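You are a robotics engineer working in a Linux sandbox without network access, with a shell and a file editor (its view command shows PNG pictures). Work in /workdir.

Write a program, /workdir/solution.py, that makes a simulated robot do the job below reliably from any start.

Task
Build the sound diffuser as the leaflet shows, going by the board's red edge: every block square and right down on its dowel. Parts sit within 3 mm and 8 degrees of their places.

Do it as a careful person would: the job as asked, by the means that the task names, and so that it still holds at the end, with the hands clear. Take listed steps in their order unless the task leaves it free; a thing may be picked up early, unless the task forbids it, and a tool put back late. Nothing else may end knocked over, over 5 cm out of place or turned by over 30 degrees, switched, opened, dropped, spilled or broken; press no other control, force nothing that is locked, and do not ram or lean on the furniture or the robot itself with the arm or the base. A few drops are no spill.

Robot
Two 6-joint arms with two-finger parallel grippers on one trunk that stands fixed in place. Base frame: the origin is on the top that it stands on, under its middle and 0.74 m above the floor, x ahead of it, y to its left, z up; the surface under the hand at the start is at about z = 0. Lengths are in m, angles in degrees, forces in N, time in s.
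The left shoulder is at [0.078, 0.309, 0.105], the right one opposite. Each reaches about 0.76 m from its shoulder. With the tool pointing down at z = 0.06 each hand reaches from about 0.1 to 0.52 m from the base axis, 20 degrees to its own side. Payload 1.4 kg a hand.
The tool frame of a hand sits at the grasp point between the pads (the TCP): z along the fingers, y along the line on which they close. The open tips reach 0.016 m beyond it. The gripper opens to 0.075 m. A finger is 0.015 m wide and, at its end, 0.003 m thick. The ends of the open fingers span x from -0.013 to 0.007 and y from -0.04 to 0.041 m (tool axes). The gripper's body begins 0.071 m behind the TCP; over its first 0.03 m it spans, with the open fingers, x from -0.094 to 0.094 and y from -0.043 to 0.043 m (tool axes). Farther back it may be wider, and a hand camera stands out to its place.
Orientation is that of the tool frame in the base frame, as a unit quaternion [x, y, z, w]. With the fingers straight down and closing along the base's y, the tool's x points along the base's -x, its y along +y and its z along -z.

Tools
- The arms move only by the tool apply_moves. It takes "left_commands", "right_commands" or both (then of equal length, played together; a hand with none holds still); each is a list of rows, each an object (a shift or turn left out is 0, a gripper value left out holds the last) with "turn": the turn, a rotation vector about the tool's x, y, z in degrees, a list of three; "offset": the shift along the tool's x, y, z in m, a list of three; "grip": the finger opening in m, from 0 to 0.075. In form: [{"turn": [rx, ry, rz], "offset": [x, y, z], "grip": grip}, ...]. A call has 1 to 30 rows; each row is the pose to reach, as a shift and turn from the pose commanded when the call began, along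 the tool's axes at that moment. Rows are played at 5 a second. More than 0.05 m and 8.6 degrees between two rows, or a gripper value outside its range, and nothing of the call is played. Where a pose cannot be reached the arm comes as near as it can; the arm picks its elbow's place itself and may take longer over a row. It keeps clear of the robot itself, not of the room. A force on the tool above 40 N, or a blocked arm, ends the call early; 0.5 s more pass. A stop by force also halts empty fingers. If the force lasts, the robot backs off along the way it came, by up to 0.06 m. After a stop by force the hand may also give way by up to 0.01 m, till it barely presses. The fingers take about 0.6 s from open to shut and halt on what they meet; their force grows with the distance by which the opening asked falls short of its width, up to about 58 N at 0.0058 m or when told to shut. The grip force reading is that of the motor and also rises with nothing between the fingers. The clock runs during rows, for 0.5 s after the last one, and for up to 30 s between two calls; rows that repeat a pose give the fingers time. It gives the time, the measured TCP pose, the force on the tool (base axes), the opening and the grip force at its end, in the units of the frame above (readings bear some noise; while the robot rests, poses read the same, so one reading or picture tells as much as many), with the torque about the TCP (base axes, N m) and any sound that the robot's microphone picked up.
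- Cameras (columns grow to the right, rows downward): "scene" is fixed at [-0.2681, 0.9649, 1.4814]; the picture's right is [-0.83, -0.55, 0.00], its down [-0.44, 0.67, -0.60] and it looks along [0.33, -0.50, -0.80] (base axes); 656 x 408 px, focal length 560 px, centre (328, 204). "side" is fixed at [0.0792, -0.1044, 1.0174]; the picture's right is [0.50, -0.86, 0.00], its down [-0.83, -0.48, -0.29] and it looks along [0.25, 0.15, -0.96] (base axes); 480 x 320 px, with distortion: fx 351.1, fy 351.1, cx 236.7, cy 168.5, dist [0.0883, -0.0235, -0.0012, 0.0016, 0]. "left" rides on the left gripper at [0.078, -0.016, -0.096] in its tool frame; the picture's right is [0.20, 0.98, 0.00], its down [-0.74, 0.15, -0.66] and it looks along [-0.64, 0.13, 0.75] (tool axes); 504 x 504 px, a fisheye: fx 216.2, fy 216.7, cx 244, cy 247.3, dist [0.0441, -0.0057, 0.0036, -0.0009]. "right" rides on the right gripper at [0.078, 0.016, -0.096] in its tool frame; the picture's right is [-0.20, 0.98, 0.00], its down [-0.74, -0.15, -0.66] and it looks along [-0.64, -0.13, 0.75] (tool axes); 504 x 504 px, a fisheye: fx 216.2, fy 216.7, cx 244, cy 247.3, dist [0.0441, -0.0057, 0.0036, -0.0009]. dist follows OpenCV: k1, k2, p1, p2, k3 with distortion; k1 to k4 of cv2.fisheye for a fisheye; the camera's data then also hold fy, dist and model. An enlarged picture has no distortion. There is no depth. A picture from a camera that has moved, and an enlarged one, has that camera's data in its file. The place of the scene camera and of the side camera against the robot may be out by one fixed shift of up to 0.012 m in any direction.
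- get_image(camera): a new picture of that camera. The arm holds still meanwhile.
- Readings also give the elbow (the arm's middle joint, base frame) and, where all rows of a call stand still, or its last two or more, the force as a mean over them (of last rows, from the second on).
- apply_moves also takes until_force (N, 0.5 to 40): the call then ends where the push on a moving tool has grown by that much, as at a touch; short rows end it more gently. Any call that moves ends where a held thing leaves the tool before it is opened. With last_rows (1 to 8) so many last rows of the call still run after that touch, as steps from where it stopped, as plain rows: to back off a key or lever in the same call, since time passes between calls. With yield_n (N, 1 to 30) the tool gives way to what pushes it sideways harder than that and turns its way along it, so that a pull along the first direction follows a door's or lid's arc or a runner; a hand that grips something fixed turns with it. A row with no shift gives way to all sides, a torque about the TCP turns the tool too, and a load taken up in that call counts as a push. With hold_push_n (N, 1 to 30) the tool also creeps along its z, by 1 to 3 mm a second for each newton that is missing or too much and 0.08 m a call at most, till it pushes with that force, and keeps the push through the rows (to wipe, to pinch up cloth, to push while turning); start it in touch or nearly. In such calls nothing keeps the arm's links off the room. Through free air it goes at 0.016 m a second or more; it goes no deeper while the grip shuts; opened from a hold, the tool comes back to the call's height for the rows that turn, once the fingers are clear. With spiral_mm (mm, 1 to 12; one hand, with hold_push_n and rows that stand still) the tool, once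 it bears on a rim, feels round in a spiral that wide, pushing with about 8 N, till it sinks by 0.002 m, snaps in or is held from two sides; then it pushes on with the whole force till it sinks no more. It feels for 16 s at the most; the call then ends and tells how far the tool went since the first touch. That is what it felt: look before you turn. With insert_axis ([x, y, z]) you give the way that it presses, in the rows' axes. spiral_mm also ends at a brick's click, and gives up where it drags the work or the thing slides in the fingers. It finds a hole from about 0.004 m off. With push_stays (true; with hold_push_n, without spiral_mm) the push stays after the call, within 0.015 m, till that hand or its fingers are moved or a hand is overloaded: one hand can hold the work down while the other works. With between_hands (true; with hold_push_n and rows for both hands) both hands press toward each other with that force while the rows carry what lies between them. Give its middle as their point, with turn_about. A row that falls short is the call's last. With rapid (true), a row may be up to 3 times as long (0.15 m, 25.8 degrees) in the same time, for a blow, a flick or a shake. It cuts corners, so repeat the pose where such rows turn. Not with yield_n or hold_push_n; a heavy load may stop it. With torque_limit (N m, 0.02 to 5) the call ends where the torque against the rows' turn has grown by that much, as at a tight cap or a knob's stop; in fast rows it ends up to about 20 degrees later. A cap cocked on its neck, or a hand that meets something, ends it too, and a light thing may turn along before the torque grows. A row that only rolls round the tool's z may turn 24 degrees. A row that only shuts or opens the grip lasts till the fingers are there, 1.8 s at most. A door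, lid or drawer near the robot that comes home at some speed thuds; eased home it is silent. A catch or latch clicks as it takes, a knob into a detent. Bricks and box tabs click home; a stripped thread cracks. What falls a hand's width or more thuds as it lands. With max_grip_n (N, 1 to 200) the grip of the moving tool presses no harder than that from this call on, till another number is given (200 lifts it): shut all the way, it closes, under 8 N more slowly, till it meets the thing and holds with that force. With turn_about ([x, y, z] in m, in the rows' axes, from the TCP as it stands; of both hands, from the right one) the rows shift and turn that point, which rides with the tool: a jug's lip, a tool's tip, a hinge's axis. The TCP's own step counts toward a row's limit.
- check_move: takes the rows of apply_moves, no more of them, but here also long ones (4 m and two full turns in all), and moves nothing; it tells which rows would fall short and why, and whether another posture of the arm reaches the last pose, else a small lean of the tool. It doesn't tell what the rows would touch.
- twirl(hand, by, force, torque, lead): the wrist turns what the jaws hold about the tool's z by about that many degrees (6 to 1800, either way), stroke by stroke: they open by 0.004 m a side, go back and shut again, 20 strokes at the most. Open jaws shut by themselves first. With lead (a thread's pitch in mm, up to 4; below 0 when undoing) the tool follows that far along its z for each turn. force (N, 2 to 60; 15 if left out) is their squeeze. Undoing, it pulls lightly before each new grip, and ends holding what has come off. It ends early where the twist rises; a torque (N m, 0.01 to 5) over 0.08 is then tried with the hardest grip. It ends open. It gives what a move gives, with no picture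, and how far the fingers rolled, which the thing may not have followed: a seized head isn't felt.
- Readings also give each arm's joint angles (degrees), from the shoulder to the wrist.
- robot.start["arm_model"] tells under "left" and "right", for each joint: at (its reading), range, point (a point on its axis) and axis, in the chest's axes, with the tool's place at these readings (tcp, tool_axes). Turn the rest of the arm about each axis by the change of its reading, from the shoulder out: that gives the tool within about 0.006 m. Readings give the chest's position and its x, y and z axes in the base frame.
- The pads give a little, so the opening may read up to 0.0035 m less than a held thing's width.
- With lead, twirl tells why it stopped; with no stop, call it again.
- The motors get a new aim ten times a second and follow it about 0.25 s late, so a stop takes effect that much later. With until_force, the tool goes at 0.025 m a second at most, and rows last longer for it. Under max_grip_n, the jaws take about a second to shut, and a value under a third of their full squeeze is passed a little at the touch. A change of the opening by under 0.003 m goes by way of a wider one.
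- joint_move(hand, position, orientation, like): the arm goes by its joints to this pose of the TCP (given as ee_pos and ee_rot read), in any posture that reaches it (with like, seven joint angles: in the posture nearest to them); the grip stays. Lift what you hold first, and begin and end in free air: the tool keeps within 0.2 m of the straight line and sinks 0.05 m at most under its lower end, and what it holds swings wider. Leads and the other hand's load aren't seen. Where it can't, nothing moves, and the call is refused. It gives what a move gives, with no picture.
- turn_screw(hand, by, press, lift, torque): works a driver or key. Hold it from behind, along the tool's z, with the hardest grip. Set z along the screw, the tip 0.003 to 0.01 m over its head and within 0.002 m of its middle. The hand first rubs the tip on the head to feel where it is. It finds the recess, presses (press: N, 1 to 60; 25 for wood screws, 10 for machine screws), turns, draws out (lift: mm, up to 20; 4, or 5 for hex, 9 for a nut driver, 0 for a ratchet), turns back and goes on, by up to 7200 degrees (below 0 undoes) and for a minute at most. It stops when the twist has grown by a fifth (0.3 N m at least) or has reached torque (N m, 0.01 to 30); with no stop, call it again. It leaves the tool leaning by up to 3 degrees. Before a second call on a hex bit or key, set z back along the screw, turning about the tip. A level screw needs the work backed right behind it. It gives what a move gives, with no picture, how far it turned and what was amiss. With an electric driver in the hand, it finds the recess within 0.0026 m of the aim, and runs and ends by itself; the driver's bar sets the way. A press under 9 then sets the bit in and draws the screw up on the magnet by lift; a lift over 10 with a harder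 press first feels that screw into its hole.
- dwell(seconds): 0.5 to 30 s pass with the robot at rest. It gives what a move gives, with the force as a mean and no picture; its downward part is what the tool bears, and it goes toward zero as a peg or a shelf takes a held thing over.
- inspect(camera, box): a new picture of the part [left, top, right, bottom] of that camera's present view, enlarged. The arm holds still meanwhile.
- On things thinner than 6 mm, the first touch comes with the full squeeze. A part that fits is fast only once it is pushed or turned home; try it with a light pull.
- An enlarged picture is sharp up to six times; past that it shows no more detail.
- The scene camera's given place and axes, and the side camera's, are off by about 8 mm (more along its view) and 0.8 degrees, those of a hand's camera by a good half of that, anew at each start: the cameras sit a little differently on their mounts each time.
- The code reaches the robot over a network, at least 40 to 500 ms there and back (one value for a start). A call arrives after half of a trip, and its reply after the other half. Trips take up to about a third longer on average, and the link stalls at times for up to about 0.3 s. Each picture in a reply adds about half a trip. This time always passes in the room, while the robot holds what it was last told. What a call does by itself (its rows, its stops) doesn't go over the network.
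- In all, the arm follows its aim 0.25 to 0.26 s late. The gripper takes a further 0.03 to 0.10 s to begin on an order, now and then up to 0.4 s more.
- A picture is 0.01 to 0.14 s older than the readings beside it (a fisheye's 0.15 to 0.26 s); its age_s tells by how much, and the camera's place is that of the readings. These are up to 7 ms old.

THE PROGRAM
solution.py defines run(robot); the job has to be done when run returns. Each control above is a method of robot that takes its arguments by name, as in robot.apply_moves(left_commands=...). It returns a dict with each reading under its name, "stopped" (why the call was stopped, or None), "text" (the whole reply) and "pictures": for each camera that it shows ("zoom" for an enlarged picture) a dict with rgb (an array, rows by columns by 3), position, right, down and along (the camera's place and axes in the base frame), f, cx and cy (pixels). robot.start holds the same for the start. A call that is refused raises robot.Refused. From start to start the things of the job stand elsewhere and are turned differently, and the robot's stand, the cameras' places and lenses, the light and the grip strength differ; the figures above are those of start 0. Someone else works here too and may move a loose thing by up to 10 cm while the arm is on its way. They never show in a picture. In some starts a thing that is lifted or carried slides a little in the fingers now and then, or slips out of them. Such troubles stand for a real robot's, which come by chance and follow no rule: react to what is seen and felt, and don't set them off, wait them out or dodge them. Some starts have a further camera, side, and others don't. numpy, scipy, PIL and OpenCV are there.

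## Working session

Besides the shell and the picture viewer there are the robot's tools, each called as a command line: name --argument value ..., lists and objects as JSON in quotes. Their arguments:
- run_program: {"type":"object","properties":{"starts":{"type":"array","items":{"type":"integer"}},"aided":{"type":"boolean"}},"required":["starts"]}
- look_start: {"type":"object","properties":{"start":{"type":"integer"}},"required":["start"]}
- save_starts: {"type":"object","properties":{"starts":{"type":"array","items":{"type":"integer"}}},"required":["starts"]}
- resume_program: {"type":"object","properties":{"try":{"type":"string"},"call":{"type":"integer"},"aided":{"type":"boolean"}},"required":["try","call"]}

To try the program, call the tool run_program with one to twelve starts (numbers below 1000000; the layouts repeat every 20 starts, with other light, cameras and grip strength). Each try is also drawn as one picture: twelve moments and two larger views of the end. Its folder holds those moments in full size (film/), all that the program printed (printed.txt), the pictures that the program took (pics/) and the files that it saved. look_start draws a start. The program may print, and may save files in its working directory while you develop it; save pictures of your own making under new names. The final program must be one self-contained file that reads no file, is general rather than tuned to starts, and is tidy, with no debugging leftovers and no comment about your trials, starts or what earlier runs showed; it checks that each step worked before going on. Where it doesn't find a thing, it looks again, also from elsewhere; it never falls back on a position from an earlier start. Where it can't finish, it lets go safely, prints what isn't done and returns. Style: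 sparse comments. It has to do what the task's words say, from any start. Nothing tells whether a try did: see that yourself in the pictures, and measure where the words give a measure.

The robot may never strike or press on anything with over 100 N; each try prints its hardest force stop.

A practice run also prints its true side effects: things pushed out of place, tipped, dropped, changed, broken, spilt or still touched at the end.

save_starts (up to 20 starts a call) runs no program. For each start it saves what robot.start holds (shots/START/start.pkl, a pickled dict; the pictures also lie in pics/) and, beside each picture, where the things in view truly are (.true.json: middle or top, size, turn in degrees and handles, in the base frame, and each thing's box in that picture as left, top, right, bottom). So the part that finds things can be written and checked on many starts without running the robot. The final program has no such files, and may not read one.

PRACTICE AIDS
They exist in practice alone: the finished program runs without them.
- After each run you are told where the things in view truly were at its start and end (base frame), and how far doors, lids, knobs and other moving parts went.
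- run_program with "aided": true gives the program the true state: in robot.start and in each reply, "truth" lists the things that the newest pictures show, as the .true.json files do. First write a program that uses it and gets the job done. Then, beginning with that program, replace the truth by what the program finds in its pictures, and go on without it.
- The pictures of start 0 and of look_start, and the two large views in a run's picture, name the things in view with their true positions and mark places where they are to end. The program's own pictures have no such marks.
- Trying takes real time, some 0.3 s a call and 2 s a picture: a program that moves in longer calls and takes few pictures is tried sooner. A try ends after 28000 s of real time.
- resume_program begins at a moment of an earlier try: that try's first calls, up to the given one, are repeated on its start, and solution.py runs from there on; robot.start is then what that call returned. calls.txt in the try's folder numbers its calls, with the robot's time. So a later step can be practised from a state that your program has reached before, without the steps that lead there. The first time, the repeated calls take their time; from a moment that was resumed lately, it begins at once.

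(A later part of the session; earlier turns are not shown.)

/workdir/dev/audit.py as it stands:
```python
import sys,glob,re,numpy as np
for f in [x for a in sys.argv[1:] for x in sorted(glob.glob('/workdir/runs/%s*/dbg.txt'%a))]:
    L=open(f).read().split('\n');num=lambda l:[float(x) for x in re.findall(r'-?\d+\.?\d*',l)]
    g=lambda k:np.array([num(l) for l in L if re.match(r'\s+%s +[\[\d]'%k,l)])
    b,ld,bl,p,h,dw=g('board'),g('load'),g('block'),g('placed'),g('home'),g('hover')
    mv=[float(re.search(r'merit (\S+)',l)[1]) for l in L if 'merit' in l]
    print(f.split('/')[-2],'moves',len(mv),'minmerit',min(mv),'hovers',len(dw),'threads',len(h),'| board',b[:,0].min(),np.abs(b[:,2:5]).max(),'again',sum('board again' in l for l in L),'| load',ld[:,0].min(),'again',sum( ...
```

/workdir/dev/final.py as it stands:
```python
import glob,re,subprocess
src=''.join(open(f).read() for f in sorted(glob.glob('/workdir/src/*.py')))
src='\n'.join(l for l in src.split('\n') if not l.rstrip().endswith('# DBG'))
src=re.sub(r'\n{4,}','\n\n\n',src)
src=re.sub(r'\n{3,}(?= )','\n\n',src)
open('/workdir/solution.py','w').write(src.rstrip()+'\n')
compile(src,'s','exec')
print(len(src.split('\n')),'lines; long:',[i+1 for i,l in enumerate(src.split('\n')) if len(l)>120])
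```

run_program --starts '[5003,6061,6081,6027,6074,6070,6055,6023]' --aided true

```text
start 5003: the program ran to its end; ended at 698 s after 405 calls; force stops 0; side effects: none; picture: runs/041_start5003/film.png
truly, at the start (base frame, m): diffuser board middle [0.359, 0.133, 0.018], turned 82.0 degrees; short diffuser block middle [0.287, 0.517, 0.019], turned -90.0 degrees; short diffuser block middle [0.283, -0.119, 0.019], turned -88.0 degrees; short diffuser block middle [0.284, 0.445, 0.019], turned -94.0 degrees; short diffuser block middle [0.289, -0.194, 0.019], turned -89.0 degrees; short diffuser block middle [0.288, 0.372, 0.019], turned -87.0 degrees; medium diffuser block middle [0.291, -0.267, 0.032], turned -87.0 degrees; medium diffuser block middle [0.357, 0.517, 0.032], turned -90.0 degrees; medium diffuser block middle [0.36, -0.115, 0.032], turned -91.0 degrees; medium diffuser block middle [0.36, 0.444, 0.032], turned -92.0 degrees; long diffuser block middle [0.354, -0.181, 0.044], turned 148.0 degrees; long diffuser block middle [0.357, 0.371, 0.044], turned -90.0 degrees; long diffuser block middle [0.364, -0.262, 0.044], turned -89.0 degrees; long diffuser block middle [0.431, 0.517, 0.044], turned -93.0 degrees; tall diffuser block middle [0.431, -0.114, 0.057], turned -85.0 degrees; tall diffuser block middle [0.431, 0.446, 0.057], turned -88.0 degrees
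truly, at the end (base frame, m): diffuser board middle [0.359, 0.133, 0.018], turned 82.0 degrees; short diffuser block middle [0.38, 0.027, 0.036], turned 172.0 degrees; short diffuser block middle [0.402, 0.19, 0.036], turned -8.0 degrees; short diffuser block middle [0.345, 0.073, 0.036], turned -98.0 degrees; short diffuser block middle [0.31, 0.119, 0.036], turned -8.0 degrees; short diffuser block middle [0.356, 0.154, 0.036], turned -98.0 degrees; medium diffuser block middle [0.299, 0.038, 0.049], turned -7.0 degrees; medium diffuser block middle [0.321, 0.2, 0.049], turned -97.0 degrees; medium diffuser block middle [0.391, 0.108, 0.049], turned 82.0 degrees; medium diffuser block middle [0.367, 0.236, 0.049], turned -97.0 degrees; long diffuser block middle [0.386, 0.067, 0.061], turned 172.0 degrees; long diffuser block middle [0.408, 0.23, 0.061], turned -97.0 degrees; long diffuser block middle [0.315, 0.16, 0.061], turned -8.0 degrees; long diffuser block middle [0.351, 0.114, 0.061], turned -98.0 degrees; tall diffuser block middle [0.397, 0.149, 0.074], turned 82.0 degrees; tall diffuser block middle [0.362, 0.195, 0.074], turned -98.0 degrees
  TROUBLE Trouble('a block is not where it was') call 138
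placed 18
calls 405 sim 697.6 real 982 cpu 85 MB 271

start 6061: the program ran to its end; ended at 607 s after 365 calls; force stops 0; side effects: none; picture: runs/041_start6061/film.png
truly, at the start (base frame, m): diffuser board middle [0.291, 0.2, 0.018], turned -80.0 degrees; short diffuser block middle [0.237, 0.567, 0.019], turned -90.0 degrees; short diffuser block middle [0.219, -0.029, 0.019], turned -92.0 degrees; short diffuser block middle [0.234, 0.495, 0.019], turned -94.0 degrees; short diffuser block middle [0.221, -0.105, 0.019], turned -93.0 degrees; short diffuser block middle [0.238, 0.422, 0.019], turned -87.0 degrees; medium diffuser block middle [0.219, -0.178, 0.032], turned -91.0 degrees; medium diffuser block middle [0.307, 0.567, 0.032], turned -90.0 degrees; medium diffuser block middle [0.296, -0.031, 0.032], turned -94.0 degrees; medium diffuser block middle [0.31, 0.494, 0.032], turned -92.0 degrees; long diffuser block middle [0.295, -0.106, 0.044], turned -95.0 degrees; long diffuser block middle [0.307, 0.421, 0.044], turned -90.0 degrees; long diffuser block middle [0.291, -0.177, 0.044], turned -92.0 degrees; long diffuser block middle [0.381, 0.567, 0.044], turned -93.0 degrees; tall diffuser block middle [0.367, -0.033, 0.057], turned -88.0 degrees; tall diffuser block middle [0.381, 0.496, 0.057], turned -88.0 degrees
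truly, at the end (base frame, m): diffuser board middle [0.291, 0.2, 0.018], turned -80.0 degrees; short diffuser block middle [0.238, 0.295, 0.036], turned 101.0 degrees; short diffuser block middle [0.286, 0.262, 0.036], turned 11.0 degrees; short diffuser block middle [0.3, 0.181, 0.036], turned -170.0 degrees; short diffuser block middle [0.267, 0.133, 0.036], turned 10.0 degrees; short diffuser block middle [0.333, 0.229, 0.036], turned -80.0 degrees; medium diffuser block middle [0.315, 0.101, 0.049], turned 10.0 degrees; medium diffuser block middle [0.348, 0.148, 0.049], turned -170.0 degrees; medium diffuser block middle [0.319, 0.309, 0.049], turned -80.0 degrees; medium diffuser block middle [0.253, 0.214, 0.049], turned -79.0 degrees; long diffuser block middle [0.293, 0.221, 0.061], turned -80.0 degrees; long diffuser block middle [0.341, 0.188, 0.061], turned -79.0 degrees; long diffuser block middle [0.275, 0.093, 0.061], turned -79.0 degrees; long diffuser block middle [0.246, 0.254, 0.061], turned -80.0 degrees; tall diffuser block middle [0.26, 0.174, 0.074], turned -80.0 degrees; tall diffuser block middle [0.308, 0.141, 0.074], turned -79.0 degrees

placed 18
calls 365 sim 607.2 real 855 cpu 73 MB 253

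start 6081: the program ran to its end; ended at 605 s after 361 calls; force stops 0; side effects: none; picture: runs/041_start6081/film.png
truly, at the start (base frame, m): diffuser board middle [0.291, 0.2, 0.018], turned -80.0 degrees; short diffuser block middle [0.237, 0.567, 0.019], turned -90.0 degrees; short diffuser block middle [0.219, -0.029, 0.019], turned -92.0 degrees; short diffuser block middle [0.234, 0.495, 0.019], turned -94.0 degrees; short diffuser block middle [0.221, -0.105, 0.019], turned -93.0 degrees; short diffuser block middle [0.238, 0.422, 0.019], turned -87.0 degrees; medium diffuser block middle [0.219, -0.178, 0.032], turned -91.0 degrees; medium diffuser block middle [0.307, 0.567, 0.032], turned -90.0 degrees; medium diffuser block middle [0.296, -0.031, 0.032], turned -94.0 degrees; medium diffuser block middle [0.31, 0.494, 0.032], turned -92.0 degrees; long diffuser block middle [0.295, -0.106, 0.044], turned -95.0 degrees; long diffuser block middle [0.307, 0.421, 0.044], turned -90.0 degrees; long diffuser block middle [0.291, -0.177, 0.044], turned -92.0 degrees; long diffuser block middle [0.381, 0.567, 0.044], turned -93.0 degrees; tall diffuser block middle [0.367, -0.033, 0.057], turned -88.0 degrees; tall diffuser block middle [0.381, 0.496, 0.057], turned -88.0 degrees
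truly, at the end (base frame, m): diffuser board middle [0.291, 0.2, 0.018], turned -80.0 degrees; short diffuser block middle [0.238, 0.295, 0.036], turned 100.0 degrees; short diffuser block middle [0.286, 0.262, 0.036], turned 10.0 degrees; short diffuser block middle [0.301, 0.181, 0.036], turned -170.0 degrees; short diffuser block middle [0.267, 0.133, 0.036], turned 10.0 degrees; short diffuser block middle [0.333, 0.229, 0.036], turned -80.0 degrees; medium diffuser block middle [0.315, 0.101, 0.049], turned 10.0 degrees; medium diffuser block middle [0.348, 0.148, 0.049], turned -170.0 degrees; medium diffuser block middle [0.319, 0.309, 0.049], turned -81.0 degrees; medium diffuser block middle [0.253, 0.214, 0.049], turned -80.0 degrees; long diffuser block middle [0.293, 0.221, 0.061], turned -80.0 degrees; long diffuser block middle [0.341, 0.188, 0.061], turned -80.0 degrees; long diffuser block middle [0.275, 0.093, 0.061], turned -80.0 degrees; long diffuser block middle [0.246, 0.255, 0.061], turned -80.0 degrees; tall diffuser block middle [0.26, 0.174, 0.074], turned -80.0 degrees; tall diffuser block middle [0.308, 0.141, 0.074], turned -80.0 degrees

placed 18
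calls 361 sim 605.4 real 852 cpu 70 MB 270

start 6027: the program ran to its end; ended at 733 s after 374 calls; force stops 0; side effects: none; picture: runs/041_start6027/film.png
truly, at the start (base frame, m): diffuser board middle [0.283, 0.202, 0.018], turned -96.0 degrees; short diffuser block middle [0.237, 0.567, 0.019], turned -90.0 degrees; short diffuser block middle [0.245, -0.046, 0.019], turned -91.0 degrees; short diffuser block middle [0.234, 0.495, 0.019], turned -94.0 degrees; short diffuser block middle [0.247, -0.122, 0.019], turned -93.0 degrees; short diffuser block middle [0.238, 0.422, 0.019], turned -87.0 degrees; medium diffuser block middle [0.259, -0.201, 0.032], turned 110.0 degrees; medium diffuser block middle [0.305, 0.585, 0.032], turned 176.0 degrees; medium diffuser block middle [0.321, -0.047, 0.032], turned -94.0 degrees; medium diffuser block middle [0.31, 0.494, 0.032], turned -92.0 degrees; long diffuser block middle [0.321, -0.122, 0.044], turned -94.0 degrees; long diffuser block middle [0.327, 0.413, 0.044], turned -172.0 degrees; long diffuser block middle [0.323, -0.208, 0.044], turned -130.0 degrees; long diffuser block middle [0.381, 0.567, 0.044], turned -93.0 degrees; tall diffuser block middle [0.393, -0.049, 0.057], turned -88.0 degrees; tall diffuser block middle [0.381, 0.496, 0.057], turned -88.0 degrees
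truly, at the end (base frame, m): diffuser board middle [0.283, 0.202, 0.018], turned -96.0 degrees; short diffuser block middle [0.259, 0.308, 0.036], turned 173.0 degrees; short diffuser block middle [0.296, 0.263, 0.036], turned -6.0 degrees; short diffuser block middle [0.286, 0.181, 0.036], turned 174.0 degrees; short diffuser block middle [0.241, 0.145, 0.036], turned -6.0 degrees; short diffuser block middle [0.332, 0.218, 0.036], turned -96.0 degrees; medium diffuser block middle [0.277, 0.1, 0.049], turned 174.0 degrees; medium diffuser block middle [0.323, 0.136, 0.049], turned 83.0 degrees; medium diffuser block middle [0.341, 0.299, 0.049], turned -97.0 degrees; medium diffuser block middle [0.25, 0.226, 0.049], turned -96.0 degrees; long diffuser block middle [0.291, 0.222, 0.061], turned -96.0 degrees; long diffuser block middle [0.237, 0.105, 0.061], turned 174.0 degrees; long diffuser block middle [0.327, 0.177, 0.061], turned -96.0 degrees; long diffuser block middle [0.255, 0.267, 0.061], turned -96.0 degrees; tall diffuser block middle [0.336, 0.258, 0.074], turned -7.0 degrees; tall diffuser block middle [0.282, 0.141, 0.074], turned -96.0 degrees

placed 18
calls 374 sim 733.1 real 984 cpu 76 MB 272

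start 6074: the program ran to its end; ended at 629 s after 379 calls; force stops 0; side effects: none; picture: runs/041_start6074/film.png
truly, at the start (base frame, m): diffuser board middle [0.305, 0.19, 0.018], turned 180.0 degrees; short diffuser block middle [0.287, 0.517, 0.019], turned -90.0 degrees; short diffuser block middle [0.285, -0.067, 0.019], turned -93.0 degrees; short diffuser block middle [0.284, 0.445, 0.019], turned -94.0 degrees; short diffuser block middle [0.284, -0.143, 0.019], turned -95.0 degrees; short diffuser block middle [0.288, 0.372, 0.019], turned -87.0 degrees; medium diffuser block middle [0.28, -0.215, 0.032], turned -93.0 degrees; medium diffuser block middle [0.357, 0.517, 0.032], turned -90.0 degrees; medium diffuser block middle [0.361, -0.07, 0.032], turned -96.0 degrees; medium diffuser block middle [0.36, 0.444, 0.032], turned -92.0 degrees; long diffuser block middle [0.358, -0.145, 0.044], turned -96.0 degrees; long diffuser block middle [0.357, 0.371, 0.044], turned -90.0 degrees; long diffuser block middle [0.352, -0.216, 0.044], turned -94.0 degrees; long diffuser block middle [0.431, 0.517, 0.044], turned -93.0 degrees; tall diffuser block middle [0.432, -0.075, 0.057], turned -90.0 degrees; tall diffuser block middle [0.431, 0.446, 0.057], turned -88.0 degrees
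truly, at the end (base frame, m): diffuser board middle [0.305, 0.189, 0.018], turned 180.0 degrees; short diffuser block middle [0.285, 0.184, 0.036], turned 179.0 degrees; short diffuser block middle [0.408, 0.224, 0.036], turned 0.0 degrees; short diffuser block middle [0.244, 0.225, 0.036], turned -90.0 degrees; short diffuser block middle [0.326, 0.142, 0.036], turned 0.0 degrees; short diffuser block middle [0.367, 0.183, 0.036], turned -90.0 degrees; medium diffuser block middle [0.244, 0.143, 0.049], turned 0.0 degrees; medium diffuser block middle [0.408, 0.142, 0.049], turned -90.0 degrees; medium diffuser block middle [0.203, 0.184, 0.049], turned 0.0 degrees; medium diffuser block middle [0.326, 0.225, 0.049], turned -90.0 degrees; long diffuser block middle [0.285, 0.142, 0.061], turned 0.0 degrees; long diffuser block middle [0.367, 0.224, 0.061], turned -90.0 degrees; long diffuser block middle [0.203, 0.225, 0.061], turned 0.0 degrees; long diffuser block middle [0.326, 0.184, 0.061], turned -91.0 degrees; tall diffuser block middle [0.244, 0.184, 0.074], turned 0.0 degrees; tall diffuser block middle [0.285, 0.225, 0.074], turned -90.0 degrees

placed 18
calls 379 sim 628.8 real 881 cpu 80 MB 269

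start 6070: the program ran to its end; ended at 641 s after 376 calls; force stops 0; side effects: none; picture: runs/041_start6070/film.png
truly, at the start (base frame, m): diffuser board middle [0.309, 0.14, 0.018], turned 87.0 degrees; short diffuser block middle [0.287, 0.517, 0.019], turned -90.0 degrees; short diffuser block middle [0.268, -0.082, 0.019], turned -90.0 degrees; short diffuser block middle [0.284, 0.445, 0.019], turned -94.0 degrees; short diffuser block middle [0.272, -0.158, 0.019], turned -91.0 degrees; short diffuser block middle [0.288, 0.372, 0.019], turned -87.0 degrees; medium diffuser block middle [0.273, -0.23, 0.032], turned -89.0 degrees; medium diffuser block middle [0.357, 0.517, 0.032], turned -90.0 degrees; medium diffuser block middle [0.345, -0.081, 0.032], turned -92.0 degrees; medium diffuser block middle [0.36, 0.444, 0.032], turned -92.0 degrees; long diffuser block middle [0.346, -0.156, 0.044], turned -93.0 degrees; long diffuser block middle [0.357, 0.371, 0.044], turned -90.0 degrees; long diffuser block middle [0.352, -0.22, 0.044], turned -68.0 degrees; long diffuser block middle [0.428, 0.507, 0.044], turned -134.0 degrees; tall diffuser block middle [0.403, -0.062, 0.057], turned -63.0 degrees; tall diffuser block middle [0.431, 0.446, 0.057], turned -88.0 degrees
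truly, at the end (base frame, m): diffuser board middle [0.309, 0.14, 0.018], turned 87.0 degrees; short diffuser block middle [0.339, 0.037, 0.036], turned 177.0 degrees; short diffuser block middle [0.347, 0.2, 0.036], turned -3.0 degrees; short diffuser block middle [0.301, 0.08, 0.036], turned -93.0 degrees; short diffuser block middle [0.262, 0.122, 0.036], turned -3.0 degrees; short diffuser block middle [0.304, 0.161, 0.036], turned -92.0 degrees; medium diffuser block middle [0.257, 0.04, 0.049], turned -3.0 degrees; medium diffuser block middle [0.266, 0.204, 0.049], turned -93.0 degrees; medium diffuser block middle [0.344, 0.118, 0.049], turned -3.0 degrees; medium diffuser block middle [0.309, 0.243, 0.049], turned -94.0 degrees; long diffuser block middle [0.264, 0.163, 0.061], turned -3.0 degrees; long diffuser block middle [0.349, 0.241, 0.061], turned -93.0 degrees; long diffuser block middle [0.341, 0.078, 0.061], turned -3.0 degrees; long diffuser block middle [0.302, 0.12, 0.061], turned -92.0 degrees; tall diffuser block middle [0.267, 0.245, 0.074], turned -3.0 degrees; tall diffuser block middle [0.307, 0.202, 0.074], turned -93.0 degrees

placed 18
calls 376 sim 641.3 real 930 cpu 77 MB 269

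start 6055: the program ran to its end; ended at 743 s after 391 calls; force stops 0; side effects: none; picture: runs/041_start6055/film.png
truly, at the start (base frame, m): diffuser board middle [0.274, 0.094, 0.018], turned 96.0 degrees; short diffuser block middle [0.193, 0.48, 0.019], turned 36.0 degrees; short diffuser block middle [0.185, -0.127, 0.019], turned -92.0 degrees; short diffuser block middle [0.184, 0.395, 0.019], turned -94.0 degrees; short diffuser block middle [0.186, -0.203, 0.019], turned -93.0 degrees; short diffuser block middle [0.188, 0.322, 0.019], turned -87.0 degrees; medium diffuser block middle [0.184, -0.275, 0.032], turned -91.0 degrees; medium diffuser block middle [0.262, 0.478, 0.032], turned 76.0 degrees; medium diffuser block middle [0.262, -0.128, 0.032], turned -94.0 degrees; medium diffuser block middle [0.26, 0.394, 0.032], turned -92.0 degrees; long diffuser block middle [0.26, -0.204, 0.044], turned -95.0 degrees; long diffuser block middle [0.257, 0.321, 0.044], turned -90.0 degrees; long diffuser block middle [0.257, -0.275, 0.044], turned -92.0 degrees; long diffuser block middle [0.331, 0.467, 0.044], turned -93.0 degrees; tall diffuser block middle [0.333, -0.131, 0.057], turned -88.0 degrees; tall diffuser block middle [0.331, 0.396, 0.057], turned -88.0 degrees
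truly, at the end (base frame, m): diffuser board middle [0.274, 0.094, 0.018], turned 96.0 degrees; short diffuser block middle [0.275, 0.033, 0.036], turned -84.0 degrees; short diffuser block middle [0.32, -0.004, 0.036], turned 96.0 degrees; short diffuser block middle [0.23, 0.069, 0.036], turned 6.0 degrees; short diffuser block middle [0.266, 0.114, 0.036], turned 96.0 degrees; medium diffuser block middle [0.239, -0.013, 0.049], turned -84.0 degrees; medium diffuser block middle [0.311, 0.078, 0.049], turned -84.0 degrees; medium diffuser block middle [0.221, 0.15, 0.049], turned 6.0 degrees; medium diffuser block middle [0.258, 0.196, 0.049], turned -83.0 degrees; long diffuser block middle [0.316, 0.037, 0.061], turned 7.0 degrees; long diffuser block middle [0.299, 0.2, 0.061], turned -84.0 degrees; long diffuser block middle [0.225, 0.109, 0.061], turned -83.0 degrees; long diffuser block middle [0.271, 0.073, 0.061], turned -83.0 degrees; tall diffuser block middle [0.307, 0.119, 0.074], turned 6.0 degrees; tall diffuser block middle [0.262, 0.155, 0.074], turned -84.0 degrees; tall diffuser block middle [0.234, 0.028, 0.074], turned 7.0 degrees

placed 18
calls 391 sim 743.2 real 1032 cpu 90 MB 275

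start 6023: the program ran to its end; ended at 707 s after 374 calls; force stops 0; side effects: none; picture: runs/041_start6023/film.png
truly, at the start (base frame, m): diffuser board middle [0.359, 0.133, 0.018], turned 82.0 degrees; short diffuser block middle [0.287, 0.517, 0.019], turned -90.0 degrees; short diffuser block middle [0.283, -0.119, 0.019], turned -88.0 degrees; short diffuser block middle [0.284, 0.445, 0.019], turned -94.0 degrees; short diffuser block middle [0.289, -0.194, 0.019], turned -89.0 degrees; short diffuser block middle [0.288, 0.372, 0.019], turned -87.0 degrees; medium diffuser block middle [0.291, -0.267, 0.032], turned -87.0 degrees; medium diffuser block middle [0.357, 0.517, 0.032], turned -90.0 degrees; medium diffuser block middle [0.36, -0.115, 0.032], turned -91.0 degrees; medium diffuser block middle [0.36, 0.444, 0.032], turned -92.0 degrees; long diffuser block middle [0.354, -0.181, 0.044], turned 148.0 degrees; long diffuser block middle [0.357, 0.371, 0.044], turned -90.0 degrees; long diffuser block middle [0.364, -0.262, 0.044], turned -89.0 degrees; long diffuser block middle [0.431, 0.517, 0.044], turned -93.0 degrees; tall diffuser block middle [0.431, -0.114, 0.057], turned -85.0 degrees; tall diffuser block middle [0.431, 0.446, 0.057], turned -88.0 degrees
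truly, at the end (base frame, m): diffuser board middle [0.359, 0.133, 0.018], turned 82.0 degrees; short diffuser block middle [0.38, 0.027, 0.036], turned -97.0 degrees; short diffuser block middle [0.402, 0.189, 0.036], turned -8.0 degrees; short diffuser block middle [0.345, 0.073, 0.036], turned -98.0 degrees; short diffuser block middle [0.31, 0.119, 0.036], turned -8.0 degrees; short diffuser block middle [0.356, 0.154, 0.036], turned -97.0 degrees; medium diffuser block middle [0.299, 0.038, 0.049], turned -7.0 degrees; medium diffuser block middle [0.321, 0.2, 0.049], turned -98.0 degrees; medium diffuser block middle [0.391, 0.108, 0.049], turned -7.0 degrees; medium diffuser block middle [0.368, 0.236, 0.049], turned -98.0 degrees; long diffuser block middle [0.386, 0.067, 0.061], turned 172.0 degrees; long diffuser block middle [0.408, 0.23, 0.061], turned -98.0 degrees; long diffuser block middle [0.315, 0.16, 0.061], turned -8.0 degrees; long diffuser block middle [0.35, 0.113, 0.061], turned -98.0 degrees; tall diffuser block middle [0.362, 0.195, 0.074], turned -8.0 degrees; tall diffuser block middle [0.397, 0.149, 0.074], turned -98.0 degrees

placed 18
calls 374 sim 707.0 real 955 cpu 73 MB 263
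```

```bash
cd /workdir; python3 dev/final.py; for d in runs/036_*; do echo $d $(grep -hE "plan|fingers|TROUBLE|CRASH" $d/dbg.txt | tr -d "'" | sed 's/\[OWKGOW, WKGKWO, KGOWKG\]/ok/' | tr '\n' ' ') $(grep balance $d/dbg.txt | tail -2); done; python3 dev/audit.py 036
```

```text
1962 lines; long: []
runs/036_*
grep: runs/036_*/dbg.txt: No such file or directory
grep: runs/036_*/dbg.txt: No such file or directory
```

```bash
cd /workdir && python3 dev/final.py && wc -l solution.py && cp solution.py dev/solution_v5.py && python3 dev/audit.py 041 | tail -30
```

```text
1962 lines; long: []
1961 solution.py
041_start5003 moves 21 minmerit 0.69 hovers 19 threads 19 | board 0.8 2.7 again 0 | load 0.61 again 5 | block 0.02 6.1 | placed 0.77 1.3 1.6 | home 1.9 | stock [16, 18, 18]
041_start6023 moves 19 minmerit 0.46 hovers 18 threads 18 | board 0.94 2.9 again 0 | load 0.47 again 3 | block 1.47 3.9 | placed 0.89 1.0 0.8 | home 1.8 | stock [18]
041_start6027 moves 18 minmerit 0.63 hovers 20 threads 21 | board 0.91 2.2 again 0 | load 0.52 again 2 | block 1.32 2.7 | placed 0.87 2.1 1.7 | home 1.2 | stock [17, 18]
041_start6055 moves 19 minmerit 0.5 hovers 19 threads 19 | board 0.9 2.3 again 0 | load 0.68 again 5 | block 1.42 3.1 | placed 0.78 1.1 1.2 | home 1.4 | stock [17, 17, 17, 18]
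041_start6061 moves 18 minmerit 0.63 hovers 19 threads 19 | board 0.92 2.6 again 0 | load 0.85 again 3 | block 1.24 2.8 | placed 0.87 1.3 1.1 | home 1.4 | stock [18]
041_start6070 moves 18 minmerit 0.45 hovers 19 threads 19 | board 0.83 2.0 again 0 | load 0.74 again 9 | block 1.18 3.3 | placed 0.68 1.6 2.3 | home 1.9 | stock [18]
041_start6074 moves 20 minmerit 0.57 hovers 18 threads 18 | board 0.94 2.3 again 0 | load 0.65 again 6 | block 1.36 4.3 | placed 0.84 0.7 0.9 | home 1.6 | stock [18]
041_start6081 moves 18 minmerit 0.59 hovers 18 threads 18 | board 0.91 3.0 again 0 | load 0.77 again 2 | block 1.42 2.9 | placed 0.83 1.4 1.1 | home 6.6 | stock [18]
```

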